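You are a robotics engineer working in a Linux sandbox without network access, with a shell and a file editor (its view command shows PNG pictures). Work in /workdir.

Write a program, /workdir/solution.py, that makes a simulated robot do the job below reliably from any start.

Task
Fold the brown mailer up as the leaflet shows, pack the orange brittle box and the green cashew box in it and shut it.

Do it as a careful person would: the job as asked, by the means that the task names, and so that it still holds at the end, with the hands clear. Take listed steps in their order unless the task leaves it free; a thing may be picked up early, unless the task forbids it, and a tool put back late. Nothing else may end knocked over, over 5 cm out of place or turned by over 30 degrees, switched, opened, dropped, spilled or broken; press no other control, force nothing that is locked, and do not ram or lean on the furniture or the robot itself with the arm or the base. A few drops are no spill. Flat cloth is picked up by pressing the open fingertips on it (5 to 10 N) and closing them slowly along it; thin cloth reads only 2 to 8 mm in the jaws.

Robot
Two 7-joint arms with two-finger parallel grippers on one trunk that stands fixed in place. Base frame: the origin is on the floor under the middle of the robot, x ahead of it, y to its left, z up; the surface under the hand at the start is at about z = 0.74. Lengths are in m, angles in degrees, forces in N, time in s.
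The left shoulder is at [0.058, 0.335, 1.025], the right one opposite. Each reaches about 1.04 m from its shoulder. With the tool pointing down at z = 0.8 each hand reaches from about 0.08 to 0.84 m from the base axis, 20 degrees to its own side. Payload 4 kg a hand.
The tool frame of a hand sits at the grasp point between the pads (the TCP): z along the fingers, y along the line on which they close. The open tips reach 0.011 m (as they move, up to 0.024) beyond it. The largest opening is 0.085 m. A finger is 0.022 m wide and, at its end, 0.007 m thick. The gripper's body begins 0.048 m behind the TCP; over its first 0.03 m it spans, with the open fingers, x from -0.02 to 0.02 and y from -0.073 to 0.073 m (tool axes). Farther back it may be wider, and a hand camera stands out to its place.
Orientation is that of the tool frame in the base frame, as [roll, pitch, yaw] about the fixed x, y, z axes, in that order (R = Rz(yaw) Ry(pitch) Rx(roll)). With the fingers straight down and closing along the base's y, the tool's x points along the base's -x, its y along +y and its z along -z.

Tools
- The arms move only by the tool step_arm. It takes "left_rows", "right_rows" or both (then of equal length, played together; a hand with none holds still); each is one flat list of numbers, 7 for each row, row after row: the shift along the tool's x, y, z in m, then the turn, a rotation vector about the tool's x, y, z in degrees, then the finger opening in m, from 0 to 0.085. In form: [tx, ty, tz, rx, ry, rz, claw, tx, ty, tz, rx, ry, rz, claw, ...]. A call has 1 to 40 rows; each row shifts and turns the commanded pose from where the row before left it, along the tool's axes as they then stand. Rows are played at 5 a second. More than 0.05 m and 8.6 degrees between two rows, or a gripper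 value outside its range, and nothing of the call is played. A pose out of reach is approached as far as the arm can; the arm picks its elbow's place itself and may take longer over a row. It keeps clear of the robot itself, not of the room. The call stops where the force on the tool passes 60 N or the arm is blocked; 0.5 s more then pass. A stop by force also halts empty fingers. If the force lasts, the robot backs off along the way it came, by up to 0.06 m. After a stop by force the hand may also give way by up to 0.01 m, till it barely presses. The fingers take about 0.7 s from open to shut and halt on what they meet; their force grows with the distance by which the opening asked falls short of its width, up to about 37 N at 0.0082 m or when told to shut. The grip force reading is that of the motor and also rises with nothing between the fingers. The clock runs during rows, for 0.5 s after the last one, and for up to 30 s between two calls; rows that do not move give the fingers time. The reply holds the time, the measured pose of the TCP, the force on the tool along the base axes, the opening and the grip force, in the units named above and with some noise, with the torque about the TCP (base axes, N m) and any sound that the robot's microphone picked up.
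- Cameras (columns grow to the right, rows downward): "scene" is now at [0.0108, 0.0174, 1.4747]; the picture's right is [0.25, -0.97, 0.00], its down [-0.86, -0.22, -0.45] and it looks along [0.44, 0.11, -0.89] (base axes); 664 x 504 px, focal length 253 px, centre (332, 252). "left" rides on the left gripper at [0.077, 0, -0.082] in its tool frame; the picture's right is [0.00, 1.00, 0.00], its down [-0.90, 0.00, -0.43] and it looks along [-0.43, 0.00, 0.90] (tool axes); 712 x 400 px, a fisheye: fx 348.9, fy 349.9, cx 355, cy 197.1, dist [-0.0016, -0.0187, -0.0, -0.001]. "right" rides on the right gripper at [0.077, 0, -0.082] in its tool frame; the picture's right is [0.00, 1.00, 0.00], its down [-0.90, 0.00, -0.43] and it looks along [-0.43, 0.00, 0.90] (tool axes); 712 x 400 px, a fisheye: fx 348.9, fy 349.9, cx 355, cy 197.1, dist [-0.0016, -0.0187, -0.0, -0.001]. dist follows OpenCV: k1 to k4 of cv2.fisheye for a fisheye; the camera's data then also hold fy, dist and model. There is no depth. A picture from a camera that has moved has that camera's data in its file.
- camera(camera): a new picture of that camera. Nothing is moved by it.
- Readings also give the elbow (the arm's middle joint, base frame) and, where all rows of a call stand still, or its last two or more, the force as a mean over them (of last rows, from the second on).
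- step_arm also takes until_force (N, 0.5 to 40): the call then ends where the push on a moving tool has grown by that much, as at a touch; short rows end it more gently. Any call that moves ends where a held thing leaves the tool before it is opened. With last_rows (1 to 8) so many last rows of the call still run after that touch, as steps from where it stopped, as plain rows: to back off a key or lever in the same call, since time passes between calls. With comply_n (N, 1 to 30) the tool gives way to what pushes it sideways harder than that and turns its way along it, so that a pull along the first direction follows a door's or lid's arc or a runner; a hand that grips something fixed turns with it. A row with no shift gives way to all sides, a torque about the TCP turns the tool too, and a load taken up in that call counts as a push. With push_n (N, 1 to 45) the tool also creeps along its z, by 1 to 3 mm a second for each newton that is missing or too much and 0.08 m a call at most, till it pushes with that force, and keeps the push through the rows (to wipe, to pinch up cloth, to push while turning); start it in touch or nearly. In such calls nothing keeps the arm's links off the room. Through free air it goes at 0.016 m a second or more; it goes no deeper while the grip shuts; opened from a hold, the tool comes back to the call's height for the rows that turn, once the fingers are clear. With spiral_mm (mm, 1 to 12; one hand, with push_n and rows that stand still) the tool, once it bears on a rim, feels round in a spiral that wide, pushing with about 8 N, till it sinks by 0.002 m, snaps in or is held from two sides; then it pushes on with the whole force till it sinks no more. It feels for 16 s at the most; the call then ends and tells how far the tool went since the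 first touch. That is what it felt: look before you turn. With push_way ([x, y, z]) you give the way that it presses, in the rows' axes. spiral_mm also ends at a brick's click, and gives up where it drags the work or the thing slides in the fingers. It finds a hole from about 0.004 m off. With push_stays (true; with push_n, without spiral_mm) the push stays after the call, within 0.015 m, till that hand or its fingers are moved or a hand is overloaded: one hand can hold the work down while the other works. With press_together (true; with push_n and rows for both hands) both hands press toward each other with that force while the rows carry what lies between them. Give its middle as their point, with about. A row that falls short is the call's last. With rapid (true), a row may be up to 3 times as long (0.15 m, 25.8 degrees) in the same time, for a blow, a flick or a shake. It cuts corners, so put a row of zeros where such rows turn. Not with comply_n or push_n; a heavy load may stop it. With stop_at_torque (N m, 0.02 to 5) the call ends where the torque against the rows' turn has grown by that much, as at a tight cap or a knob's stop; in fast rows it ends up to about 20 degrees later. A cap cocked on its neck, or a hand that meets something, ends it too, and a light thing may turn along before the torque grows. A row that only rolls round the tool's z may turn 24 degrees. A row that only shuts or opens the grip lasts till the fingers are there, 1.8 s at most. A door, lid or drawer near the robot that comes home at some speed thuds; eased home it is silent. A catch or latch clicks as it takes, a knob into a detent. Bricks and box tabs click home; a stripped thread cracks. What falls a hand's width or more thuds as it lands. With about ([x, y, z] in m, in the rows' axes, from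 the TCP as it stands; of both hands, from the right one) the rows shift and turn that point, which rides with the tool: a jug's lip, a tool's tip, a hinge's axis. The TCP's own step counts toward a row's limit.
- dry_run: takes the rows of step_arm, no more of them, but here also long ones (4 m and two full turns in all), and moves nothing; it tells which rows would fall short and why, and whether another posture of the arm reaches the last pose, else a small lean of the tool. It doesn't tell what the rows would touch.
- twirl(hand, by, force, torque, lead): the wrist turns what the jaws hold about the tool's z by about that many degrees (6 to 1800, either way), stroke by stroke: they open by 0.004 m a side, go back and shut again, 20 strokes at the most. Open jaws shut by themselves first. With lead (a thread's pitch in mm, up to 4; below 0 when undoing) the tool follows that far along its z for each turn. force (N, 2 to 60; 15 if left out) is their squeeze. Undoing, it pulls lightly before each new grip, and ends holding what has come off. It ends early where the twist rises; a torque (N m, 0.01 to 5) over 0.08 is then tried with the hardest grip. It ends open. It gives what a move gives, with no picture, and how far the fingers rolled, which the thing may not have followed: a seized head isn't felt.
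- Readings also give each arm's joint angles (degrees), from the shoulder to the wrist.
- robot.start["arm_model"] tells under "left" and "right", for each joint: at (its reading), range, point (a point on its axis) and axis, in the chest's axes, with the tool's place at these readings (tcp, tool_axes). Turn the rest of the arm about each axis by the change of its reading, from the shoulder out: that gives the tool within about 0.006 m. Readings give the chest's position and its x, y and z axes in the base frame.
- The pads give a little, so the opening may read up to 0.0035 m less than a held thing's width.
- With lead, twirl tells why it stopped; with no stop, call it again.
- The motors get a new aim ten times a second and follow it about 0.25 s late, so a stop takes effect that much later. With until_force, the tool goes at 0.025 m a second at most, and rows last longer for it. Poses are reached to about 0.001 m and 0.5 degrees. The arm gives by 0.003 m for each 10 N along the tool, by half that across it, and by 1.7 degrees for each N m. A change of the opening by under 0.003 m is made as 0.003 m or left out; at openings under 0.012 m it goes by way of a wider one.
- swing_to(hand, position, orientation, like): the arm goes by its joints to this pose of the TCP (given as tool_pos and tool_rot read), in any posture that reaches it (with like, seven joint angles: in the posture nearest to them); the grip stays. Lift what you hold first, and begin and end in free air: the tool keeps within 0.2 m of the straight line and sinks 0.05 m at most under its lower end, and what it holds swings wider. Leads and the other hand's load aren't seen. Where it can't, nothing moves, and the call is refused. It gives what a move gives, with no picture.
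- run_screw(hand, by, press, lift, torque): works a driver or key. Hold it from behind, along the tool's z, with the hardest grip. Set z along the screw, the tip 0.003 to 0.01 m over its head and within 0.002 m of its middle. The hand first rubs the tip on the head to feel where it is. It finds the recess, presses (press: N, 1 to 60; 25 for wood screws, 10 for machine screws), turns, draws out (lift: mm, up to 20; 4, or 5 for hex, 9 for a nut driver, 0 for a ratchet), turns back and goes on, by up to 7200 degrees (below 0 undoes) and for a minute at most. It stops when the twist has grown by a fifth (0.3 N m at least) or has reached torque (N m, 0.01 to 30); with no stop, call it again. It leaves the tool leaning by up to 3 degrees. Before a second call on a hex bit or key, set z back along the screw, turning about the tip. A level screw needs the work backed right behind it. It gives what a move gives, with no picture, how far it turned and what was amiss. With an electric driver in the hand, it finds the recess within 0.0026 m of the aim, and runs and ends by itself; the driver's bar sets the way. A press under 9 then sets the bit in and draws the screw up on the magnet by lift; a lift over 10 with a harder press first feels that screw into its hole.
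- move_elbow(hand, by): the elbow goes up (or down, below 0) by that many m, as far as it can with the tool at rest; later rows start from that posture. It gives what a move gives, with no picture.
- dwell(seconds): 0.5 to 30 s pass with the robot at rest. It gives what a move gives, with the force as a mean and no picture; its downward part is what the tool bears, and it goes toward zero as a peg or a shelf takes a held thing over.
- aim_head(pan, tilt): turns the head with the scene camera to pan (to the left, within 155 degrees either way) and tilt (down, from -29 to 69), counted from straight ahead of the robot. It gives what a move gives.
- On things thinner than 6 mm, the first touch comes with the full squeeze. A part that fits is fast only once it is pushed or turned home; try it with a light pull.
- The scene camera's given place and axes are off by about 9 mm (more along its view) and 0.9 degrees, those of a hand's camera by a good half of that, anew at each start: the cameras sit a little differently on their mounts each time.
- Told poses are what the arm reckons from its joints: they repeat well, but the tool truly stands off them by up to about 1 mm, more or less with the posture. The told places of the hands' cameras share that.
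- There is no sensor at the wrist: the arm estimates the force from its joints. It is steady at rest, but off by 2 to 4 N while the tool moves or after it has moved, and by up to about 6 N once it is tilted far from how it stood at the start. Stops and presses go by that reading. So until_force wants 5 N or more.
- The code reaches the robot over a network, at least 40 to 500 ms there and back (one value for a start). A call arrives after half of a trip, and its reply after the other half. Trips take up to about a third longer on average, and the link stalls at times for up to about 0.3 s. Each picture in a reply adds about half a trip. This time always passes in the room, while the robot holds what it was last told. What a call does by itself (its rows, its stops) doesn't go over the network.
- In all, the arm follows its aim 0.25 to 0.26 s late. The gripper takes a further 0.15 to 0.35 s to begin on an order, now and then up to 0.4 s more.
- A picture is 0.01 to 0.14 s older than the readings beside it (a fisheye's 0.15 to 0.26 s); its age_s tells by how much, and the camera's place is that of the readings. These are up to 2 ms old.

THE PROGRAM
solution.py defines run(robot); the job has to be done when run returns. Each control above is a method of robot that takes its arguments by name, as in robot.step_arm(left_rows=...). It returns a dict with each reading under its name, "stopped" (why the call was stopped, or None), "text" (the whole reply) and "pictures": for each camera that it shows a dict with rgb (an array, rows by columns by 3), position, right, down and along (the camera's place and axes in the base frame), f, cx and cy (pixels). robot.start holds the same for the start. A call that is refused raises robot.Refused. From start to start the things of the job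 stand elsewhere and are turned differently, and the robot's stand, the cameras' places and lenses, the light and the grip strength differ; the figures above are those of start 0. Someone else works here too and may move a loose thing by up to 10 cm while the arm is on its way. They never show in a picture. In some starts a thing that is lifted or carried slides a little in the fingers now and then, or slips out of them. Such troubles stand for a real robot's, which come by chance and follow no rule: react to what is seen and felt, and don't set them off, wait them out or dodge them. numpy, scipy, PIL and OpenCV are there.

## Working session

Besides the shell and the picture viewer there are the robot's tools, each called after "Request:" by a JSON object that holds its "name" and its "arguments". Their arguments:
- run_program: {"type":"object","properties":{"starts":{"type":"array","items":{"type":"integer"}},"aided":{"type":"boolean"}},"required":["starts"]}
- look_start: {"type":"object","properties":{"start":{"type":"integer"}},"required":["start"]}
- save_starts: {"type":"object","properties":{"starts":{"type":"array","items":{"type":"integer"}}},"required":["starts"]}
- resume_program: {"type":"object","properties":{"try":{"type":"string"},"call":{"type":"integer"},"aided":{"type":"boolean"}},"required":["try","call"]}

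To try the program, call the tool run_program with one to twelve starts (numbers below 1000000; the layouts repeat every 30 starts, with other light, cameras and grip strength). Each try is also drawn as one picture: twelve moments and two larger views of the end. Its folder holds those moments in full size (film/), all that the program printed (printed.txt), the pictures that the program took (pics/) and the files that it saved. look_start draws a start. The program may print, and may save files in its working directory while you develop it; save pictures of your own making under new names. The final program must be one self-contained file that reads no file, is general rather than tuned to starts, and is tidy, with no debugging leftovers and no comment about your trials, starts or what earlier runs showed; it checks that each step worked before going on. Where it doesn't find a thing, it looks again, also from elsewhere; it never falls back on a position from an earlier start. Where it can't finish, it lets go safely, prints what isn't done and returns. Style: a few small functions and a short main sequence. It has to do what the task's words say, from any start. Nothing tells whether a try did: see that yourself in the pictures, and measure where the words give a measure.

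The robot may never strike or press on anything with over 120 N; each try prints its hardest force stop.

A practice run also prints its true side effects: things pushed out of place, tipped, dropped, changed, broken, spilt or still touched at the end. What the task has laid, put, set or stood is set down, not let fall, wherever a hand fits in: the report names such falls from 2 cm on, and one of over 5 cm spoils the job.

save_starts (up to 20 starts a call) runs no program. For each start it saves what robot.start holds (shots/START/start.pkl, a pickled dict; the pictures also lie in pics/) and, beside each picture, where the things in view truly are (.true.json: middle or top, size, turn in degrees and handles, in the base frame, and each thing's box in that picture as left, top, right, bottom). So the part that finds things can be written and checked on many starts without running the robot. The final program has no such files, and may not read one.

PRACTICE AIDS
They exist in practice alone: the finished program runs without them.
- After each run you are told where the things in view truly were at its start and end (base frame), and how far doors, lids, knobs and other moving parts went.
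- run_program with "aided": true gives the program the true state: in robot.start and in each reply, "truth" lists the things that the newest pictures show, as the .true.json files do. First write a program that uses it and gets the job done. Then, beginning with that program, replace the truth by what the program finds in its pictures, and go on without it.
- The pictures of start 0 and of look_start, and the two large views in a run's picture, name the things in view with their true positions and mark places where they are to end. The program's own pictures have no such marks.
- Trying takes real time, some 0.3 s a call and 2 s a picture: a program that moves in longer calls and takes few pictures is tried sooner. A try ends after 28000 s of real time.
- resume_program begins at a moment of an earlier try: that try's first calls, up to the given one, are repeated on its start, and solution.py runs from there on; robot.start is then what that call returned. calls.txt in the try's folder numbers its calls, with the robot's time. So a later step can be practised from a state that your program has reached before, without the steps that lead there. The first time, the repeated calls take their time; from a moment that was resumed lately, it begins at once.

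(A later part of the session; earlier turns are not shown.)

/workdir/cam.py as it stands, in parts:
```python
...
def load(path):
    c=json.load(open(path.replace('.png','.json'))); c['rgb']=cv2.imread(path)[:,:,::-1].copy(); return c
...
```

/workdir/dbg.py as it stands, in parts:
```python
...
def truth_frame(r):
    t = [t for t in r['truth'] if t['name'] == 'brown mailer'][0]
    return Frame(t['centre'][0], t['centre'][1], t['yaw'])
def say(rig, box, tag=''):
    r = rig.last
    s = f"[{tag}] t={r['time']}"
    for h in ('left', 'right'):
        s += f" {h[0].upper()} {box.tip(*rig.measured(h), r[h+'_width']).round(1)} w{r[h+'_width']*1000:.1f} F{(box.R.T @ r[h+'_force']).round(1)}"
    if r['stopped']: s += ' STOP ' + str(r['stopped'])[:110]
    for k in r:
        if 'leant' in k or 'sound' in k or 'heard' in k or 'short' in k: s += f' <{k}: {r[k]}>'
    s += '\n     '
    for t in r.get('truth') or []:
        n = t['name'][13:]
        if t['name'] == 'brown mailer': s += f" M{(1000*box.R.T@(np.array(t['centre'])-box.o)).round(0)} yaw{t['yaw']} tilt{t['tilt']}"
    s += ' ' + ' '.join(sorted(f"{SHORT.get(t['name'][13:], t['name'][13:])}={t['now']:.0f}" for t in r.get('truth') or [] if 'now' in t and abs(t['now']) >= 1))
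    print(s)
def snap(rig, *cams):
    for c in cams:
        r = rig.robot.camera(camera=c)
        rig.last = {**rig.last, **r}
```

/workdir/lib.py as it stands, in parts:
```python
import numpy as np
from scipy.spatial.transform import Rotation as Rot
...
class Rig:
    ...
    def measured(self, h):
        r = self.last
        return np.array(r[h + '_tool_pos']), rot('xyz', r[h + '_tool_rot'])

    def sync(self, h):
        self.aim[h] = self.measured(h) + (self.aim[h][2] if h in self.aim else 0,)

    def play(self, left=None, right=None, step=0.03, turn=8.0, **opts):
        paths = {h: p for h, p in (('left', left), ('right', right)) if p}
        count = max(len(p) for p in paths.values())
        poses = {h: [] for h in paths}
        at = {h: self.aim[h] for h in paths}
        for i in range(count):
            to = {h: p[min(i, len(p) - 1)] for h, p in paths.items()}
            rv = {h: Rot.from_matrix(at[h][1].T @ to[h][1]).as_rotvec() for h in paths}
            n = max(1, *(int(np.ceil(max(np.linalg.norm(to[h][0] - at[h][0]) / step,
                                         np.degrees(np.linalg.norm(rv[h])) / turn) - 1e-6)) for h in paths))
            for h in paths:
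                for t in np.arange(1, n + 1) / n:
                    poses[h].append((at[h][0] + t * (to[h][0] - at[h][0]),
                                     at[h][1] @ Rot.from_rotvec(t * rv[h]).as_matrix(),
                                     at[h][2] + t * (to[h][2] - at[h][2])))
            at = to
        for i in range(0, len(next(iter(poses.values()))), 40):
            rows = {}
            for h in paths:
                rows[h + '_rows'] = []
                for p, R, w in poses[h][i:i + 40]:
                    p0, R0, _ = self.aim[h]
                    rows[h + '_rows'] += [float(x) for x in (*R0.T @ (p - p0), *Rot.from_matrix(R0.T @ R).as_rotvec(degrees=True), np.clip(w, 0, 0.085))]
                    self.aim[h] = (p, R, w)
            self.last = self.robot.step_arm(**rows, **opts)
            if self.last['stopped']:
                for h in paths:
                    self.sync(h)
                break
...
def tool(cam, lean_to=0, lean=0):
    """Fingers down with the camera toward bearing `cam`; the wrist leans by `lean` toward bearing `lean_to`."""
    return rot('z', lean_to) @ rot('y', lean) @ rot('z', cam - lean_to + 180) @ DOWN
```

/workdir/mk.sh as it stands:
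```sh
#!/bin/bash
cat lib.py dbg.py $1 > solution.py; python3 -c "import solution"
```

```bash
cd /workdir; head -34 runs/005_start2/printed.txt | cut -c1-330; ls runs/005_start2/pics/*.png; python3 -c "
import cv2,glob,numpy as np
f=sorted(glob.glob('runs/005_start2/pics/*_right.png'))[1]
g=sorted(glob.glob('runs/005_start2/pics/*_scene.png'))[1]
a=cv2.imread(f); b=cv2.resize(cv2.imread(g)[100:300,250:550],None,fx=2,fy=2)
cv2.imwrite('m.png',cv2.convertScaleAbs(np.hstack([a,b]),alpha=1.5))"
```

```text
[above] t=3.6 L [-59.1 -29.9  15.3] w0.0 F[0.9 2.6 1.7] R [104.   -0.9 226.2] w85.1 F[ 0.   0.3 -0.3]
      M[0. 0. 1.] yaw-85.0 tilt0 
[touch] t=5.1 L [-59.  -30.    4.9] w0.0 F[-0.1  1.9  3.9] R [104.   -0.8 226.2] w85.1 F[ 0.1  0.3 -0.3] STOP stopped in row 1 (left hand): the force on the tool changed by as much as was asked; the commanded pose now li
      M[0. 0. 1.] yaw-85.0 tilt0 
time: 5.1
left_tool_pos: [0.4461, -0.0636, 0.7668]
left_tool_rot: [-154.9, 0.1, -175.1]
left_force: [1.9, 0.3, 3.9]
left_moment: [-0.12, 0.37, -0.21]
left_width: 0.0
left_grasp_force: 30.7
left_joint angles: [9.2, 54.4, -41.2, 103.4, 43.4, 18.3, 103.5]
left_elbow: [0.3972, 0.283, 1.273]
right_tool_pos: [0.4902, -0.2336, 0.9773]
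right_tool_rot: [-179.8, 0.2, 180.0]
right_force: [0.3, -0.1, -0.3]
right_moment: [0.03, 0.03, 0.0]
right_width: 0.0851
right_grasp_force: 0.1
right_joint angles: [-23.2, 32.3, -56.7, 91.6, 28.3, 71.5, 141.4]
right_elbow: [0.2589, -0.4239, 1.3829]
left joints allow a turn about the tool's z of: [90.0, -360.0]
chest position: [0.0002, 0.0, 1.0248]
chest axes: [[1.0, 0.0, 0.0], [0.0, 1.0, 0.0], [0.0, 0.0, 1.0]]
head pan, tilt: [6.2, 63.2]
stopped in row 1 (left hand): the force on the tool changed by as much as was asked; the commanded pose now lies on the row's line, as far along as the tool got
[dwell] t=6.7 L [-59.  -30.    4.9] w0.0 F[0.3 1.5 3.9] R [104.   -0.8 226.2] w85.1 F[ 0.1  0.3 -0.4]
      M[0. 0. 1.] yaw-85.0 tilt0 
[above] t=10.0 L [-59.  -29.8   4.9] w0.0 F[0.4 2.2 3.9] R [  50.6 -139.6   10.2] w0.0 F[-0.3 -0.1 -0.4]
      M[0. 0. 1.] yaw-85.0 tilt0 
[touch] t=11.3 L [-59.1 -29.8   5. ] w0.0 F[0.3 2.1 3.1] R [  50.4 -139.4   -0. ] w0.0 F[-0.2  1.2  0.4] STOP stopped in row 1 (right hand): the force on the tool changed by as much as was asked; the commanded pose now l
      M[0. 0. 1.] yaw-85.0 tilt0 
[ease] t=12.9 L [-59.  -29.8   5. ] w0.0 F[0.3 2.2 2.6] R [  49.2 -140.8    1.5] w0.0 F[-0.7  0.3 -0.8]
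      M[0. 0. 1.] yaw-85.0 tilt0 
runs/005_start2/pics/000_left.png
runs/005_start2/pics/000_right.png
runs/005_start2/pics/000_scene.png
runs/005_start2/pics/010_scene.png
runs/005_start2/pics/011_right.png
runs/005_start2/pics/023_scene.png
runs/005_start2/pics/024_right.png
runs/005_start2/pics/032_scene.png
```

View /workdir/m.png

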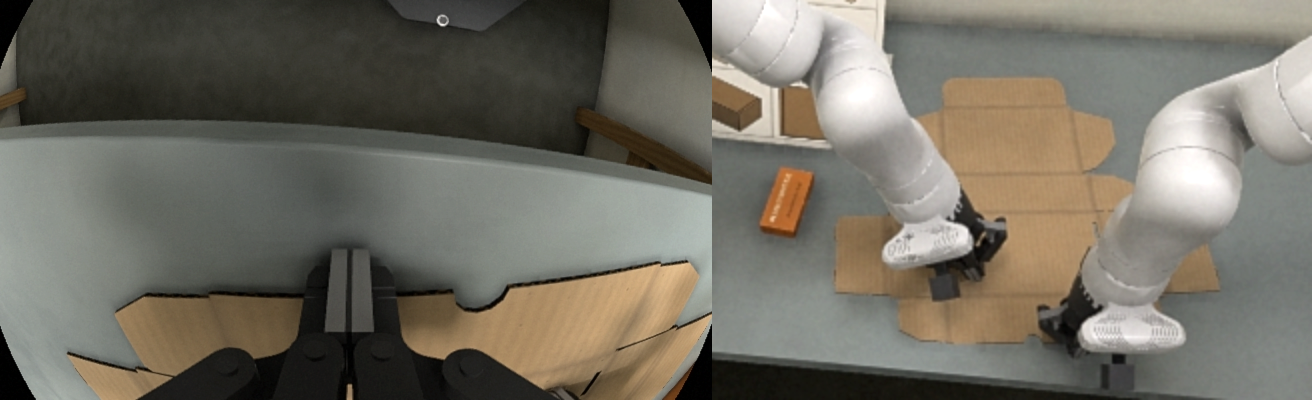

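```bash
cd /workdir
python3 - <<'E'
s=open('lib.py').read()
s=s.replace('''            rows = {}
            for h in paths:
''','''            rows = {}
            before = dict(self.aim)
            for h in paths:
''')
s=s.replace('''                for h in paths:
                    self.sync(h)
                break
''','''                for h in paths:
                    self.resume(h, [before[h]] + poses[h][i:i + 40])
                break
''')
s=s.replace('''    def play(self''','''    def resume(self, h, poses):
        """After a stop, take up the commanded pose where the robot has left it."""
        why = self.last['stopped']
        row = re.search(r'row (\\d+)', why)
        k = min(int(row.group(1)), len(poses) - 1) if row else len(poses) - 1
        (a, Ra, _), (b, Rb, w) = poses[k - 1], poses[k]
        p, R = self.measured(h)
        if "row's line" in why:
            t = (p - a) @ (b - a) / max((b - a) @ (b - a), 1e-12)
            p, R = a + t * (b - a), Ra @ Rot.from_rotvec(np.clip(t, 0, 1) * Rot.from_matrix(Ra.T @ Rb).as_rotvec()).as_matrix()
        self.aim[h] = (p, R, w)

    def play(self''')
s=s.replace('import numpy as np','import re\n\nimport numpy as np')
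open('lib.py','w').write(s)
s=open('dbg.py').read()
s=s.replace("    s += '\\n     '\n","    s += ' |'\n").replace("str(r['stopped'])[:110]","str(r['stopped'])[11:70]")
s=s.replace("    print(s)","    print(s, file=LOG, flush=True)")
s="LOG = open('log.txt', 'w') if __import__('os').getcwd() != '/workdir' else None\n"+s
open('dbg.py','w').write('\n'+s)
E
cat > e1.py <<'E'

def run(robot):
    rig = Rig(robot); box = truth_frame(robot.start)
    P = box.pose
    RL = tool(-90, 180, 25)
    RR = tool(-90)
    rig.play(left=[P([-40,-40,150],RL), P([-40,-40,15],RL), P([-40,-40,0],RL)]); say(rig,box,'hold')
    rig.play(right=[P([50,-140,100],RR), P([50,-140,10],RR)]); say(rig,box,'above')
    rig.play(right=[P([50,-140,0.3],RR)]); say(rig,box,'ease')
    v=-135
    rig.play(right=[P([50,v+1,0.3],RR)]); say(rig,box,'edge')
    def arc(a):
        return P([50,v+62.5*(1-np.cos(np.radians(a)))+1+max(0,a-30)*0.0,0.3+62.5*np.sin(np.radians(a))-max(0,a-10)*0.2],RR)
    for a0 in (0,10,20,30,40):
        rig.play(right=[arc(a) for a in (a0+2.5,a0+5,a0+7.5,a0+10)]); say(rig,box,f'arc{a0+10}')
    snap(rig,'scene','right')
    rig.play(right=[P([50,-150,30],RR),P([50,-150,10],RR)]); say(rig,box,'back')
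    rig.last = robot.dwell(seconds=5); say(rig,box,'dwell')
    rig.play(right=[P([50,-110,10],RR),P([50,-95,40],RR),P([50,-74,45],RR)]); say(rig,box,'90')
    rig.play(right=[P([50,-120,30],RR)]); say(rig,box,'back')
    for i in range(3):
        rig.last = robot.dwell(seconds=10); say(rig,box,'dwell')
    rig.play(right=[P([50,-74,45],RR)]); say(rig,box,'90')
    rig.last = robot.dwell(seconds=10); say(rig,box,'dwell')
    rig.play(right=[P([50,-120,30],RR)]); say(rig,box,'back')
    rig.last = robot.dwell(seconds=5); say(rig,box,'dwell')
    snap(rig,'scene')
E
./mk.sh e1.py
```

```text
(no output)
```

Request:
{"name": "run_program", "arguments": {"starts": [2], "aided": true}}

```text
start 2: the program ran to its end; ended at 77 s after 23 calls; force stops 0; side effects: order box is still touched; picture: runs/006_start2/film.png
truly, at the start (base frame, m): brown mailer middle [0.482, -0.13, 0.741], turned -85.0 degrees; orange brittle box middle [0.53, 0.176, 0.749], turned -7.0 degrees; brown mailer inside top [0.486, -0.13, 0.743], turned -85.0 degrees; green cashew box middle [0.421, 0.306, 0.75], turned -1.0 degrees; brown mailer right outer wall middle [0.494, -0.264, 0.741], turned to 0.0 degrees (shut 90.0, open 0.0); brown mailer right wall top middle [0.497, -0.299, 0.741], turned to 0.0 degrees (shut 90.0, open 0.0); brown mailer right front ear middle [0.402, -0.265, 0.741], turned to -0.0 degrees (shut 90.0, open 0.0); brown mailer right back ear middle [0.585, -0.248, 0.741], turned to 0.0 degrees (shut 90.0, open 0.0); brown mailer right inner wall middle [0.5, -0.333, 0.741], turned to 0.0 degrees (shut 90.0, open 0.0); brown mailer front wall middle [0.389, -0.139, 0.741], turned to 0.0 degrees (shut 90.0, open 0.0); brown mailer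 back wall middle [0.574, -0.121, 0.741], turned to -0.0 degrees (shut 90.0, open 0.0); leaflet middle [0.728, 0.278, 0.873], turned -92.0 degrees; brown mailer right lid wing middle [0.677, -0.228, 0.741], turned to 0.0 degrees (shut 90.0, open 0.0); brown mailer left inner wall middle [0.463, 0.073, 0.741], turned to 0.0 degrees (shut 90.0, open 0.0); brown mailer lid middle [0.665, -0.113, 0.741], turned to -0.0 degrees (shut 90.0, open 0.0); brown mailer left wall top middle [0.466, 0.039, 0.741], turned to 0.0 degrees (shut 90.0, open 0.0)
truly, at the end (base frame, m): brown mailer middle [0.483, -0.13, 0.741], turned -84.0 degrees; orange brittle box middle [0.53, 0.176, 0.749], turned -7.0 degrees; brown mailer inside top [0.487, -0.13, 0.743], turned -84.0 degrees; green cashew box middle [0.421, 0.306, 0.75], turned -1.0 degrees; brown mailer front wall middle [0.391, -0.14, 0.742], turned to 1.2 degrees (shut 90.0, open 0.0); brown mailer left front ear middle [0.379, -0.013, 0.742], turned to 0.0 degrees (shut 90.0, open 0.0); brown mailer left outer wall middle [0.469, 0.004, 0.741], turned to 0.0 degrees (shut 90.0, open 0.0); brown mailer right front ear middle [0.405, -0.266, 0.742], turned to -0.0 degrees (shut 90.0, open 0.0); brown mailer left wall top middle [0.466, 0.039, 0.742], turned to -0.0 degrees (shut 90.0, open 0.0); brown mailer back wall middle [0.576, -0.121, 0.742], turned to -0.0 degrees (shut 90.0, open 0.0); brown mailer left back ear middle [0.561, 0.006, 0.741], turned to 0.0 degrees (shut 90.0, open 0.0); brown mailer right outer wall middle [0.497, -0.265, 0.742], turned to 0.0 degrees (shut 90.0, open 0.0); brown mailer left inner wall middle [0.462, 0.073, 0.742], turned to -0.0 degrees (shut 90.0, open 0.0); brown mailer right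 wall top middle [0.5, -0.299, 0.742], turned to -0.0 degrees (shut 90.0, open 0.0); brown mailer right inner wall middle [0.504, -0.334, 0.742], turned to -0.0 degrees (shut 90.0, open 0.0); brown mailer right back ear middle [0.587, -0.248, 0.742], turned to 0.0 degrees (shut 90.0, open 0.0)
truly, parts that move: brown mailer right outer wall turns from 90 (shut) to 0 (open) degrees: 0 at the start, 0 to 0 on the way, 0 at the end; brown mailer right wall top turns from 90 (shut) to 0 (open) degrees: 0 at the start, 0 to 0 on the way, -0 at the end; brown mailer right front ear turns from 90 (shut) to 0 (open) degrees: -0 at the start, -0 to -0 on the way, -0 at the end; brown mailer right back ear turns from 90 (shut) to 0 (open) degrees: 0 at the start, 0 to 0 on the way, 0 at the end; brown mailer right inner wall turns from 90 (shut) to 0 (open) degrees: 0 at the start, 0 to 0 on the way, -0 at the end; brown mailer front wall turns from 90 (shut) to 0 (open) degrees: 0 at the start, 0 to 1.3 on the way, 1.2 at the end; brown mailer back wall turns from 90 (shut) to 0 (open) degrees: -0 at the start, -0 to -0 on the way, -0 at the end; brown mailer right lid wing turns from 90 (shut) to 0 (open) degrees: 0 at the start, 0 to 0 on the way, 0 at the end
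```

```bash
cd /workdir; cat $(ls -d runs/* | tail -1)/log.txt
```

```text
[hold] t=4.0 L [-38.9 -40.3   4.1] w0.0 F[-1.7  2.3  8.7] R [103.9  -0.9 226.2] w85.1 F[ 0.9  0.5 -0.5] | M[0. 0. 1.] yaw-85.0 tilt0 
[above] t=6.8 L [-38.9 -40.3   4.2] w0.0 F[-1.5  2.2  8.5] R [  49.7 -140.2    9.7] w0.0 F[-0.9  0.9  0.3] | M[0. 0. 1.] yaw-85.0 tilt0 
[ease] t=7.5 L [-38.9 -40.3   4.1] w0.0 F[-1.3  2.5  8.5] R [  50.2 -141.    -0. ] w0.0 F[-0.1 -0.1 -0.3] | M[0. 0. 1.] yaw-85.0 tilt0 
[edge] t=8.3 L [-38.8 -39.9   4.2] w0.0 F[-1.1  2.9  8.3] R [  50.8 -135.1    0.4] w0.0 F[-0.1 -2.7  0.2] | M[0. 0. 1.] yaw-84.0 tilt0 
[arc10] t=9.7 L [-38.8 -39.8   4.2] w0.0 F[-1.   2.9  8.6] R [  50.  -132.7   11.2] w0.0 F[-0.5 -0.2 -1.2] | M[0. 1. 1.] yaw-84.0 tilt0 F=1
[arc20] t=11.1 L [-38.7 -39.8   4.2] w0.0 F[-1.   3.   8.6] R [  50.  -130.5   19.5] w0.0 F[-1.3  0.8 -0.4] | M[0. 1. 1.] yaw-84.0 tilt0 F=1
[arc30] t=12.5 L [-38.7 -39.8   4.2] w0.0 F[-1.1  2.9  8.6] R [  50.3 -125.    27.4] w0.0 F[-0.2  0.2 -0.2] | M[0. 1. 1.] yaw-84.0 tilt0 F=1
[arc40] t=13.9 L [-38.7 -39.8   4.2] w0.0 F[-0.9  3.   8.5] R [  49.9 -119.1   34.1] w0.0 F[-0.7 -0.5 -0.6] | M[0. 1. 1.] yaw-84.0 tilt0 F=1
[arc50] t=15.3 L [-38.7 -39.8   4.2] w0.0 F[-0.7  3.   8.6] R [  49.9 -111.1   40.1] w0.0 F[-0.3  0.2 -1. ] | M[0. 1. 1.] yaw-84.0 tilt0 F=1
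[back] t=17.5 L [-38.7 -39.8   4.2] w0.0 F[-0.8  3.1  8.6] R [  49.8 -149.     9.9] w0.0 F[-0.4 -0.9 -1.3] | M[0. 1. 1.] yaw-84.0 tilt0 F=1
[dwell] t=23.1 L [-38.5 -39.8   4.2] w0.0 F[-0.7  3.1  8.5] R [  49.9 -149.2    9.8] w0.0 F[-0.4 -0.9 -1.3] | M[0. 1. 1.] yaw-84.0 tilt0 F=1
[90] t=24.9 L [-38.5 -39.8   4.2] w0.0 F[-0.6  2.4  8.4] R [ 50.5 -73.8  44.6] w0.0 F[-0.5  0.7 -1.1] | M[0. 1. 1.] yaw-84.0 tilt0 F=1
[back] t=25.9 L [-38.5 -39.8   4.2] w0.0 F[-0.5  2.6  8.5] R [  50.2 -119.4   30.5] w0.0 F[0.3 0.5 0.1] | M[0. 1. 1.] yaw-84.0 tilt0 F=1
[dwell] t=36.4 L [-38.4 -39.8   4.2] w0.0 F[-0.4  2.3  8.6] R [  50.1 -119.1   30.4] w0.0 F[0.4 0.7 0. ] | M[0. 1. 1.] yaw-84.0 tilt0 F=1
[dwell] t=47.0 L [-38.3 -39.8   4.1] w0.0 F[-0.3  2.4  8.6] R [  50.1 -119.1   30.4] w0.0 F[0.5 0.7 0.1] | M[0. 1. 1.] yaw-84.0 tilt0 F=1
[dwell] t=57.6 L [-38.2 -39.8   4.1] w0.0 F[-0.2  2.5  8.6] R [  50.1 -119.1   30.4] w0.0 F[0.4 0.6 0.1] | M[0. 1. 1.] yaw-84.0 tilt0 F=1
[90] t=59.4 L [-38.2 -39.8   4.1] w0.0 F[0.  2.6 8.5] R [ 50.4 -73.8  44.4] w0.0 F[-0.1  0.  -0.9] | M[0. 1. 1.] yaw-84.0 tilt0 F=1
[dwell] t=69.9 L [-38.2 -39.8   4.1] w0.0 F[-0.1  2.5  8.7] R [ 50.2 -73.9  44.3] w0.0 F[-0.2  0.1 -1. ] | M[0. 1. 1.] yaw-84.0 tilt0 F=1
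[back] t=70.9 L [-38.2 -39.8   4.1] w0.0 F[-0.1  2.6  8.7] R [  50.3 -120.6   29.5] w0.0 F[-0.7  0.3 -1.3] | M[0. 1. 1.] yaw-84.0 tilt0 F=1
[dwell] t=76.5 L [-38.1 -39.8   4.1] w0.0 F[0.1 2.6 8.6] R [  50.2 -120.5   29.5] w0.0 F[-0.6  0.9 -1. ] | M[0. 1. 1.] yaw-84.0 tilt0 F=1
```

```bash
cd /workdir; cat > e1.py <<'E'

def run(robot):
    rig = Rig(robot); box = truth_frame(robot.start)
    P = box.pose
    RL = tool(90, 150, 25)
    RR = tool(-90)
    rig.play(left=[P([0,40,150],tool(180)),P([0,40,150],tool(180,135,20))])
    RL = tool(180,135,20)
    rig.play(left=[P([10,30,15],RL), P([10,30,-3],RL)]); say(rig,box,'hold')
    u=25
    rig.play(right=[P([u,-140,100],RR), P([u,-140,10],RR)]); say(rig,box,'above')
    rig.play(right=[P([u,-140,0.3],RR)]); say(rig,box,'ease')
    v=-135
    rig.play(right=[P([u,v+3,0.3],RR)]); say(rig,box,'edge')
    def arc(a):
        return P([u,v+62.5*(1-np.cos(np.radians(a)))+3,0.3+62.5*np.sin(np.radians(a))-max(0,a-10)*0.2],RR)
    for a0 in (0,10,20,30,40):
        rig.play(right=[arc(a) for a in (a0+2.5,a0+5,a0+7.5,a0+10)]); say(rig,box,f'arc{a0+10}')
    snap(rig,'scene','right')
    rig.play(right=[P([u,-150,30],RR),P([u,-150,5],RR)]); say(rig,box,'back')
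    rig.last = robot.dwell(seconds=5); say(rig,box,'dwell')
    rig.play(right=[P([u,-110,5],RR),P([u,-95,30],RR),P([u,-74,45],RR)]); say(rig,box,'90')
    rig.play(right=[P([u,-120,30],RR)]); say(rig,box,'back')
    for i in range(2):
        rig.last = robot.dwell(seconds=10); say(rig,box,'dwell')
    rig.play(right=[P([u,-74,45],RR)]); say(rig,box,'90')
    rig.last = robot.dwell(seconds=10); say(rig,box,'dwell')
    rig.play(right=[P([u,-120,30],RR)]); say(rig,box,'back')
    rig.last = robot.dwell(seconds=5); say(rig,box,'dwell')
    snap(rig,'scene')
E
./mk.sh e1.py
```

```text
(no output)
```

Request:
{"name": "run_program", "arguments": {"starts": [2], "aided": true}}

```text
start 2: the program ran to its end; ended at 66 s after 23 calls; force stops 0; side effects: none; picture: runs/007_start2/film.png
truly, at the start (base frame, m): brown mailer middle [0.482, -0.13, 0.741], turned -85.0 degrees; orange brittle box middle [0.53, 0.176, 0.749], turned -7.0 degrees; brown mailer inside top [0.486, -0.13, 0.743], turned -85.0 degrees; green cashew box middle [0.421, 0.306, 0.75], turned -1.0 degrees; brown mailer right outer wall middle [0.494, -0.264, 0.741], turned to 0.0 degrees (shut 90.0, open 0.0); brown mailer right wall top middle [0.497, -0.299, 0.741], turned to 0.0 degrees (shut 90.0, open 0.0); brown mailer right front ear middle [0.402, -0.265, 0.741], turned to -0.0 degrees (shut 90.0, open 0.0); brown mailer right back ear middle [0.585, -0.248, 0.741], turned to 0.0 degrees (shut 90.0, open 0.0); brown mailer right inner wall middle [0.5, -0.333, 0.741], turned to 0.0 degrees (shut 90.0, open 0.0); brown mailer front wall middle [0.389, -0.139, 0.741], turned to 0.0 degrees (shut 90.0, open 0.0); brown mailer back wall middle [0.574,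 -0.121, 0.741], turned to -0.0 degrees (shut 90.0, open 0.0); leaflet middle [0.728, 0.278, 0.873], turned -92.0 degrees; brown mailer right lid wing middle [0.677, -0.228, 0.741], turned to 0.0 degrees (shut 90.0, open 0.0); brown mailer left inner wall middle [0.463, 0.073, 0.741], turned to 0.0 degrees (shut 90.0, open 0.0); brown mailer lid middle [0.665, -0.113, 0.741], turned to -0.0 degrees (shut 90.0, open 0.0); brown mailer left wall top middle [0.466, 0.039, 0.741], turned to 0.0 degrees (shut 90.0, open 0.0)
truly, at the end (base frame, m): brown mailer middle [0.487, -0.13, 0.742], turned -84.0 degrees; orange brittle box middle [0.53, 0.176, 0.749], turned -7.0 degrees; brown mailer inside top [0.49, -0.129, 0.743], turned -84.0 degrees; green cashew box middle [0.421, 0.306, 0.75], turned -1.0 degrees; brown mailer front wall middle [0.394, -0.139, 0.742], turned to -0.0 degrees (shut 90.0, open 0.0); brown mailer left back ear middle [0.565, 0.006, 0.742], turned to 0.0 degrees (shut 90.0, open 0.0); brown mailer left outer wall middle [0.473, 0.005, 0.742], turned to 0.0 degrees (shut 90.0, open 0.0); brown mailer back wall middle [0.579, -0.121, 0.741], turned to 0.0 degrees (shut 90.0, open 0.0); brown mailer left wall top middle [0.47, 0.039, 0.742], turned to -0.0 degrees (shut 90.0, open 0.0); brown mailer right front ear middle [0.408, -0.266, 0.742], turned to 0.0 degrees (shut 90.0, open 0.0); brown mailer left lid wing middle [0.66, 0.003, 0.742], turned to 0.0 degrees (shut 90.0, open 0.0); brown mailer left inner wall middle [0.467, 0.073, 0.742], turned to -0.0 degrees (shut 90.0, open 0.0); brown mailer lid middle [0.67, -0.112, 0.742], turned to 0.0 degrees (shut 90.0, open 0.0); brown mailer left front ear middle [0.383, -0.012, 0.742],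 turned to 0.0 degrees (shut 90.0, open 0.0); brown mailer right outer wall middle [0.5, -0.264, 0.742], turned to -0.0 degrees (shut 90.0, open 0.0); brown mailer right wall top middle [0.503, -0.299, 0.742], turned to 0.0 degrees (shut 90.0, open 0.0)
truly, parts that move: brown mailer right outer wall turns from 90 (shut) to 0 (open) degrees: 0 at the start, 0 to 0 on the way, -0 at the end; brown mailer right wall top turns from 90 (shut) to 0 (open) degrees: 0 at the start, 0 to 0 on the way, 0 at the end; brown mailer right front ear turns from 90 (shut) to 0 (open) degrees: -0 at the start, -0 to -0 on the way, 0 at the end; brown mailer right back ear turns from 90 (shut) to 0 (open) degrees: 0 at the start, 0 to 0 on the way, 0 at the end; brown mailer right inner wall turns from 90 (shut) to 0 (open) degrees: 0 at the start, 0 to 0 on the way, 0 at the end; brown mailer front wall turns from 90 (shut) to 0 (open) degrees: 0 at the start, 0 to 0 on the way, -0 at the end; brown mailer back wall turns from 90 (shut) to 0 (open) degrees: -0 at the start, -0 to -0 on the way, 0 at the end; brown mailer right lid wing turns from 90 (shut) to 0 (open) degrees: 0 at the start, 0 to 0 on the way, 0 at the end
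```

```bash
cd /workdir; cat $(ls -d runs/* | tail -1)/log.txt
```

```text
[hold] t=5.6 L [-83.9  62.5  16.1] w0.0 F[1.2 1.9 0.7] R [104.   -0.8 226.2] w85.1 F[ 0.7  0.7 -0.1] | M[0. 0. 1.] yaw-85.0 tilt0 
[above] t=8.4 L [-83.9  62.5  16.6] w0.0 F[0.3 2.1 0.4] R [  24.8 -140.7    9.7] w0.0 F[-1.1  0.1 -0.3] | M[0. 0. 1.] yaw-85.0 tilt0 
[ease] t=9.2 L [-83.8  62.4  16.5] w0.0 F[0.3 2.1 0.4] R [  24.9 -140.3    0.5] w0.0 F[-0.7 -0.4 -0.2] | M[0. 0. 1.] yaw-85.0 tilt0 
[edge] t=10.0 L [-84.   62.3  16.5] w0.0 F[0.3 2.  0.4] R [  25.7 -131.6    0.6] w0.0 F[-0.4  0.4 -0.4] | M[0. 5. 2.] yaw-84.0 tilt0 
[arc10] t=11.4 L [-83.8  62.4  16.5] w0.0 F[0.3 2.  0.4] R [  25.3 -131.    11.2] w0.0 F[-0.6  0.7 -0.7] | M[0. 5. 2.] yaw-84.0 tilt0 
[arc20] t=12.8 L [-83.9  62.4  16.5] w0.0 F[0.3 1.9 0.5] R [  25.2 -128.2   20. ] w0.0 F[ 0.2  0.2 -0.2] | M[0. 5. 2.] yaw-84.0 tilt0 
[arc30] t=14.3 L [-83.8  62.4  16.5] w0.0 F[0.4 2.  0.5] R [  25.  -123.7   27.1] w0.0 F[-0.9 -1.3 -0.3] | M[0. 5. 2.] yaw-84.0 tilt0 
[arc40] t=15.7 L [-83.9  62.4  16.5] w0.0 F[0.4 2.1 0.5] R [  25.3 -117.2   34.5] w0.0 F[0.  0.3 0.1] | M[0. 5. 2.] yaw-84.0 tilt0 
[arc50] t=17.1 L [-83.9  62.4  16.5] w0.0 F[0.4 2.1 0.5] R [  24.7 -109.4   39.9] w0.0 F[-0.4 -0.9 -1.2] | M[0. 5. 2.] yaw-84.0 tilt0 
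[back] t=18.6 L [-83.8  62.4  16.5] w0.0 F[0.8 2.2 0.4] R [  25.5 -149.7    4.7] w0.0 F[-0.6  0.4 -0.4] | M[0. 5. 2.] yaw-84.0 tilt0 
[dwell] t=24.2 L [-83.9  62.4  16.5] w0.0 F[0.7 2.1 0.4] R [  25.5 -150.     4.3] w0.0 F[-0.5 -0.3 -0.2] | M[0. 5. 2.] yaw-84.0 tilt0 
[90] t=25.6 L [-83.8  62.4  16.5] w0.0 F[0.5 3.  0.7] R [ 24.7 -73.8  45.2] w0.0 F[-0.3  0.3 -0.6] | M[0. 5. 2.] yaw-84.0 tilt0 
[back] t=26.6 L [-83.8  62.4  16.5] w0.0 F[0.5 3.  0.8] R [  25.1 -120.5   29.9] w0.0 F[-1.1  0.6 -0.7] | M[0. 5. 2.] yaw-84.0 tilt0 
[dwell] t=37.1 L [-83.8  62.4  16.5] w0.0 F[0.4 2.8 0.9] R [  25.1 -120.1   29.9] w0.0 F[-1.1  0.6 -0.9] | M[0. 5. 2.] yaw-84.0 tilt0 
[dwell] t=47.7 L [-83.8  62.4  16.5] w0.0 F[0.4 2.8 0.9] R [  25.1 -120.1   29.9] w0.0 F[-1.   0.6 -0.9] | M[0. 5. 2.] yaw-84.0 tilt0 
[90] t=48.7 L [-83.8  62.4  16.5] w0.0 F[0.6 2.9 0.9] R [ 24.9 -74.2  44.9] w0.0 F[-0.8  0.2 -0.5] | M[0. 5. 2.] yaw-84.0 tilt0 
[dwell] t=59.3 L [-83.9  62.4  16.5] w0.0 F[0.6 2.9 0.9] R [ 25.2 -74.1  45.3] w0.0 F[-0.8  0.2 -0.5] | M[0. 5. 2.] yaw-84.0 tilt0 
[back] t=60.3 L [-83.9  62.4  16.5] w0.0 F[0.6 2.9 1. ] R [  25.5 -120.4   30.4] w0.0 F[-0.5  0.  -0.6] | M[0. 5. 2.] yaw-84.0 tilt0 
[dwell] t=65.9 L [-83.9  62.4  16.5] w0.0 F[0.6 2.9 1. ] R [  25.4 -120.    30.2] w0.0 F[-0.7 -0.  -0.8] | M[0. 5. 2.] yaw-84.0 tilt0 
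```

```bash
cd /workdir; cat > kin.py <<'E'
import numpy as np, pickle
from scipy.spatial.transform import Rotation as Rot
class Arm:
    def __init__(s, start, h):
        m=start['arm_model'][h]; s.h=h
        s.q0=np.array(m['at']); s.lim=np.array(m['range']); c=np.array(start['chest position'])
        s.pt=np.array(m['point'])+c; s.ax=np.array(m['axis']); s.ax/=np.linalg.norm(s.ax,axis=1)[:,None]
        s.tcp=np.array(m['tcp'])+c; s.Rt=Rot.from_matrix(np.array(m['tool_axes']).T).as_matrix()
    def fk(s,q):
        R=np.eye(3); t=np.zeros(3); P=[];A=[]
        for i in range(7):
            p=R@s.pt[i]+t; a=R@s.ax[i]; P.append(p); A.append(a)
            th=np.radians(q[i]-s.q0[i]); K=np.array([[0,-a[2],a[1]],[a[2],0,-a[0]],[-a[1],a[0],0]])
            Q=np.eye(3)+np.sin(th)*K+(1-np.cos(th))*K@K
            R=Q@R; t=Q@(t-p)+p
        return R@s.tcp+t, R@s.Rt, np.array(P), np.array(A)
    def jac(s,q):
        p,R,P,A=s.fk(q)
        return p,R,P,np.vstack([np.cross(A,p-P).T,A.T])
    def ik(s,q,pd,Rd,it=30):
        q=np.array(q,float)
        for _ in range(it):
            p,R,P,J=s.jac(q)
            e=np.r_[pd-p,Rot.from_matrix(Rd@R.T).as_rotvec()]
            if np.linalg.norm(e)<1e-5: break
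            dq=J.T@np.linalg.solve(J@J.T+1e-4*np.eye(6),e)
            dq*=min(1,0.3/np.abs(dq).max())
            q=np.clip(q+np.degrees(dq),s.lim[:,0],s.lim[:,1])
        return q,np.linalg.norm(e)
if __name__=='__main__':
    for i in range(30):
        d=pickle.load(open(f'shots/{i}/start.pkl','rb'))
        print(i,d['left_joint angles'],np.round(d['left_elbow'],2),d['left_tool_rot'][2],'|',d['right_joint angles'],np.round(d['right_elbow'],2), d['chest position'][2])
E
python3 kin.py; grep -i -E "short|limit" runs/007_start2/*.txt | head -3
python3 - <<'E'
s=open('/workdir/dbg.py').read()
s=s.replace("    s += ' |'\n","""    for h in ('left', 'right'):
        e = np.linalg.norm(rig.aim[h][0] - rig.measured(h)[0])
        if e > 0.009: s += f" !!{h} off {e*1000:.0f} q{r[h+'_joint angles']}"
    extra = [l for l in r['text'].split('\\n') if ':' not in l or l.split(':')[0] not in r]
    s += ' '.join(l[:200] for l in extra if l != 'taken' and not l.startswith('stopped')) + ' |'
""")
open('/workdir/dbg.py','w').write(s)
s=open('/workdir/e1.py').read()
s=s.replace("    rig.play(left=[P([0,40,150],tool(180)),P([0,40,150],tool(180,135,20))])\n    RL = tool(180,135,20)\n","    RL = tool(-90,150,30)\n    rig.play(left=[P([0,40,150],RL)])\n")
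s=s.replace("10,30,","15,50,")
open('/workdir/e1.py','w').write(s)
E
./mk.sh e1.py
```

```text
0 [-26.0, 28.9, -56.8, 90.0, 24.8, 74.7, 145.8] [0.23 0.42 1.4 ] -180.0 | [-2.5, 19.7, -40.8, 83.6, 12.8, 81.5, 141.4] [ 0.2  -0.34  1.42] 1.0248
1 [-127.6, -48.7, -73.5, 91.5, -47.3, 101.3, -130.1] [0.25 0.07 1.3 ] -180.0 | [6.6, 21.8, -33.5, 81.4, 12.0, 80.3, 139.9] [ 0.21 -0.32  1.42] 1.0248
2 [-20.7, 35.3, -62.5, 84.0, 31.4, 79.6, 136.9] [0.28 0.42 1.37] -180.0 | [-23.2, 32.3, -56.7, 91.6, 28.3, 71.5, 141.4] [ 0.26 -0.42  1.38] 1.0248
3 [-2.2, 21.6, -24.1, 79.8, 8.7, 80.5, 158.0] [0.21 0.34 1.42] -179.8 | [-25.0, 31.1, -58.8, 89.2, 27.2, 75.2, 142.7] [ 0.25 -0.43  1.39] 1.0247
4 [-14.3, 28.7, -43.0, 90.1, 20.4, 69.4, 147.5] [0.25 0.39 1.4 ] -179.9 | [-26.9, 29.9, -61.4, 86.0, 26.3, 79.7, 143.9] [ 0.24 -0.43  1.39] 1.0249
5 [-9.1, 29.7, -42.3, 82.9, 20.2, 75.2, 145.4] [0.26 0.37 1.39] 180.0 | [-22.7, 32.2, -53.4, 81.9, 25.8, 78.7, 148.5] [ 0.26 -0.42  1.38] 1.0248
6 [-26.7, 25.0, -55.8, 84.1, 20.7, 81.8, 150.5] [0.21 0.42 1.41] -180.0 | [-1.0, 33.1, -40.2, 75.2, 20.9, 79.0, 141.6] [ 0.29 -0.34  1.38] 1.0249
7 [-10.5, 25.2, -37.4, 84.7, 15.5, 75.3, 151.8] [0.23 0.37 1.41] -180.0 | [-20.9, 33.9, -56.8, 89.6, 29.2, 72.6, 139.5] [ 0.27 -0.42  1.38] 1.0249
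8 [37.6, 32.6, 74.5, 92.0, -31.9, 80.0, -139.7] [0.25 0.2  1.38] 180.0 | [9.1, 35.8, -32.5, 69.9, 18.8, 79.3, 139.9] [ 0.3  -0.3   1.37] 1.0248
9 [5.1, 18.6, -30.2, 84.6, 9.4, 79.3, 144.2] [0.19 0.33 1.42] -179.9 | [-34.1, 36.8, -77.5, 86.9, 35.9, 85.0, 135.9] [ 0.26 -0.48  1.36] 1.0248
10 [-14.5, 17.4, -29.6, 89.7, 8.8, 75.2, 163.8] [0.18 0.37 1.43] -180.0 | [-25.7, 32.6, -67.3, 80.2, 29.9, 86.4, 140.1] [ 0.26 -0.43  1.38] 1.0248
11 [-40.7, 30.5, -73.5, 91.0, 29.5, 80.7, 144.4] [0.21 0.47 1.39] -179.9 | [2.7, 33.4, -34.4, 77.6, 19.0, 74.8, 142.5] [ 0.29 -0.33  1.38] 1.0248
12 [37.7, 36.1, 59.9, 85.8, -31.7, 76.3, -155.1] [0.26 0.18 1.36] -179.9 | [-23.9, 31.7, -63.4, 80.8, 28.1, 84.5, 141.3] [ 0.25 -0.43  1.39] 1.0248
13 [-25.9, 28.4, -58.7, 85.4, 24.3, 79.9, 146.0] [0.23 0.42 1.4 ] 180.0 | [-1.3, 33.6, -40.4, 76.9, 21.5, 77.0, 141.1] [ 0.29 -0.34  1.38] 1.0247
14 [35.2, 25.7, 54.4, 83.3, -21.0, 81.6, -160.5] [0.22 0.23 1.4 ] 179.9 | [-13.6, 29.8, -49.7, 79.6, 22.5, 80.8, 144.3] [ 0.26 -0.39  1.39] 1.0249
15 [-17.1, 33.1, -56.0, 83.5, 27.7, 78.0, 139.6] [0.27 0.4  1.38] -179.9 | [-22.8, 34.7, -60.3, 89.4, 31.0, 74.0, 138.2] [ 0.27 -0.43  1.37] 1.0249
16 [20.0, 21.5, 37.1, 84.0, -13.2, 78.8, -162.2] [0.21 0.28 1.42] -180.0 | [8.9, 36.6, -32.7, 71.8, 19.5, 76.8, 139.2] [ 0.31 -0.3   1.36] 1.0247
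17 [-27.2, 37.4, -71.8, 85.4, 35.6, 82.7, 134.5] [0.28 0.45 1.36] -180.0 | [-13.8, 31.5, -50.8, 81.9, 24.4, 78.1, 142.2] [ 0.27 -0.39  1.39] 1.0247
18 [34.1, 28.8, 62.9, 89.8, -26.1, 77.4, -148.3] [0.24 0.22 1.39] 180.0 | [1.4, 21.5, -38.5, 84.0, 13.4, 79.1, 139.6] [ 0.21 -0.33  1.42] 1.0247
19 [40.0, 31.6, 69.7, 90.0, -30.0, 79.5, -147.5] [0.24 0.19 1.38] 180.0 | [20.7, 24.0, -18.8, 78.6, 7.7, 78.6, 140.4] [ 0.22 -0.28  1.41] 1.0246
20 [-7.8, 17.5, -24.3, 82.8, 7.2, 81.2, 163.4] [0.18 0.35 1.43] -180.0 | [3.8, 33.2, -36.6, 70.1, 19.2, 82.6, 141.9] [ 0.29 -0.32  1.38] 1.0247
21 [31.0, 26.4, 53.9, 80.4, -21.2, 83.7, -157.8] [0.23 0.24 1.4 ] -180.0 | [-7.9, 18.5, -43.8, 88.1, 13.0, 78.7, 142.9] [ 0.19 -0.36  1.42] 1.0246
22 [-10.5, 25.4, -37.9, 84.0, 15.8, 76.0, 151.4] [0.23 0.37 1.41] -180.0 | [-15.6, 30.5, -52.7, 80.2, 24.0, 81.0, 143.2] [ 0.26 -0.39  1.39] 1.0248
23 [-5.6, 25.5, -28.5, 90.8, 12.9, 67.0, 154.3] [0.24 0.35 1.41] -180.0 | [-13.6, 31.7, -51.5, 80.7, 24.6, 79.3, 141.7] [ 0.27 -0.39  1.39] 1.0247
24 [-8.4, 18.0, -25.2, 84.5, 7.7, 79.1, 162.9] [0.19 0.36 1.43] -179.9 | [2.6, 21.1, -36.7, 83.4, 12.6, 79.7, 140.3] [ 0.21 -0.33  1.42] 1.0249
25 [23.1, 34.8, 55.9, 80.0, -28.7, 80.1, -147.3] [0.29 0.24 1.37] -179.9 | [14.3, 21.1, -24.1, 77.3, 8.5, 83.4, 142.1] [ 0.21 -0.3   1.42] 1.0249
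26 [-14.3, 31.8, -51.8, 81.8, 25.0, 78.3, 141.7] [0.27 0.39 1.38] -180.0 | [-13.6, 29.7, -50.1, 78.9, 22.7, 81.6, 144.0] [ 0.26 -0.38  1.39] 1.0248
27 [19.4, 15.5, 31.6, 84.0, -8.2, 82.9, -167.8] [0.17 0.3  1.43] -179.9 | [-2.3, 18.8, -38.8, 85.1, 11.8, 80.3, 142.9] [ 0.19 -0.34  1.42] 1.0247
28 [-7.9, 27.4, -39.4, 80.1, 17.4, 78.5, 148.2] [0.25 0.36 1.4 ] 180.0 | [-26.9, 31.3, -64.7, 83.8, 28.3, 82.5, 141.8] [ 0.25 -0.43  1.39] 1.0249
29 [-21.9, 28.5, -33.7, 84.2, 16.1, 72.2, 166.5] [0.24 0.41 1.4 ] 180.0 | [10.4, 23.2, -30.1, 82.1, 11.7, 77.8, 139.0] [ 0.22 -0.31  1.41] 1.0249
```

Request:
{"name": "run_program", "arguments": {"starts": [2], "aided": true}}

```text
start 2: the program ran to its end; ended at 67 s after 23 calls; force stops 0; side effects: order box is still touched; picture: runs/008_start2/film.png
truly, at the start (base frame, m): brown mailer middle [0.482, -0.13, 0.741], turned -85.0 degrees; orange brittle box middle [0.53, 0.176, 0.749], turned -7.0 degrees; brown mailer inside top [0.486, -0.13, 0.743], turned -85.0 degrees; green cashew box middle [0.421, 0.306, 0.75], turned -1.0 degrees; brown mailer right outer wall middle [0.494, -0.264, 0.741], turned to 0.0 degrees (shut 90.0, open 0.0); brown mailer right wall top middle [0.497, -0.299, 0.741], turned to 0.0 degrees (shut 90.0, open 0.0); brown mailer right front ear middle [0.402, -0.265, 0.741], turned to -0.0 degrees (shut 90.0, open 0.0); brown mailer right back ear middle [0.585, -0.248, 0.741], turned to 0.0 degrees (shut 90.0, open 0.0); brown mailer right inner wall middle [0.5, -0.333, 0.741], turned to 0.0 degrees (shut 90.0, open 0.0); brown mailer front wall middle [0.389, -0.139, 0.741], turned to 0.0 degrees (shut 90.0, open 0.0); brown mailer back wall middle [0.574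, -0.121, 0.741], turned to -0.0 degrees (shut 90.0, open 0.0); leaflet middle [0.728, 0.278, 0.873], turned -92.0 degrees; brown mailer right lid wing middle [0.677, -0.228, 0.741], turned to 0.0 degrees (shut 90.0, open 0.0); brown mailer left inner wall middle [0.463, 0.073, 0.741], turned to 0.0 degrees (shut 90.0, open 0.0); brown mailer lid middle [0.665, -0.113, 0.741], turned to -0.0 degrees (shut 90.0, open 0.0); brown mailer left wall top middle [0.466, 0.039, 0.741], turned to 0.0 degrees (shut 90.0, open 0.0)
truly, at the end (base frame, m): brown mailer middle [0.491, -0.13, 0.741], turned -84.0 degrees; orange brittle box middle [0.53, 0.176, 0.749], turned -7.0 degrees; brown mailer inside top [0.495, -0.129, 0.743], turned -84.0 degrees; green cashew box middle [0.421, 0.306, 0.75], turned -1.0 degrees; brown mailer back wall middle [0.584, -0.12, 0.741], turned to 0.0 degrees (shut 90.0, open 0.0); brown mailer front wall middle [0.399, -0.139, 0.742], turned to -0.0 degrees (shut 90.0, open 0.0); brown mailer right front ear middle [0.414, -0.266, 0.742], turned to 0.0 degrees (shut 90.0, open 0.0); brown mailer right back ear middle [0.596, -0.247, 0.742], turned to 0.2 degrees (shut 90.0, open 0.0); brown mailer lid middle [0.675, -0.11, 0.742], turned to -0.0 degrees (shut 90.0, open 0.0); brown mailer right outer wall middle [0.506, -0.264, 0.742], turned to 0.1 degrees (shut 90.0, open 0.0); brown mailer left back ear middle [0.569, 0.007, 0.742], turned to 0.1 degrees (shut 90.0, open 0.0); brown mailer left outer wall middle [0.477, 0.005, 0.742], turned to 0.0 degrees (shut 90.0, open 0.0); brown mailer left front ear middle [0.387, -0.013, 0.742], turned to 0.0 degrees (shut 90.0, open 0.0); brown mailer right wall top middle [0.509, -0.299,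 0.742], turned to -0.0 degrees (shut 90.0, open 0.0); brown mailer right lid wing middle [0.688, -0.225, 0.742], turned to 0.1 degrees (shut 90.0, open 0.0); brown mailer left lid wing middle [0.664, 0.005, 0.742], turned to 0.0 degrees (shut 90.0, open 0.0)
truly, parts that move: brown mailer right outer wall turns from 90 (shut) to 0 (open) degrees: 0 at the start, 0 to 1.5 on the way, 0.1 at the end; brown mailer right wall top turns from 90 (shut) to 0 (open) degrees: 0 at the start, 0 to 0 on the way, -0 at the end; brown mailer right front ear turns from 90 (shut) to 0 (open) degrees: -0 at the start, -0 to -0 on the way, 0 at the end; brown mailer right back ear turns from 90 (shut) to 0 (open) degrees: 0 at the start, 0 to 0.2 on the way, 0.2 at the end; brown mailer right inner wall turns from 90 (shut) to 0 (open) degrees: 0 at the start, 0 to 0 on the way, 0 at the end; brown mailer front wall turns from 90 (shut) to 0 (open) degrees: 0 at the start, -0.1 to 7.8 on the way, -0 at the end; brown mailer back wall turns from 90 (shut) to 0 (open) degrees: -0 at the start, -0 to 9.3 on the way, 0 at the end; brown mailer right lid wing turns from 90 (shut) to 0 (open) degrees: 0 at the start, 0 to 0.1 on the way, 0.1 at the end
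```

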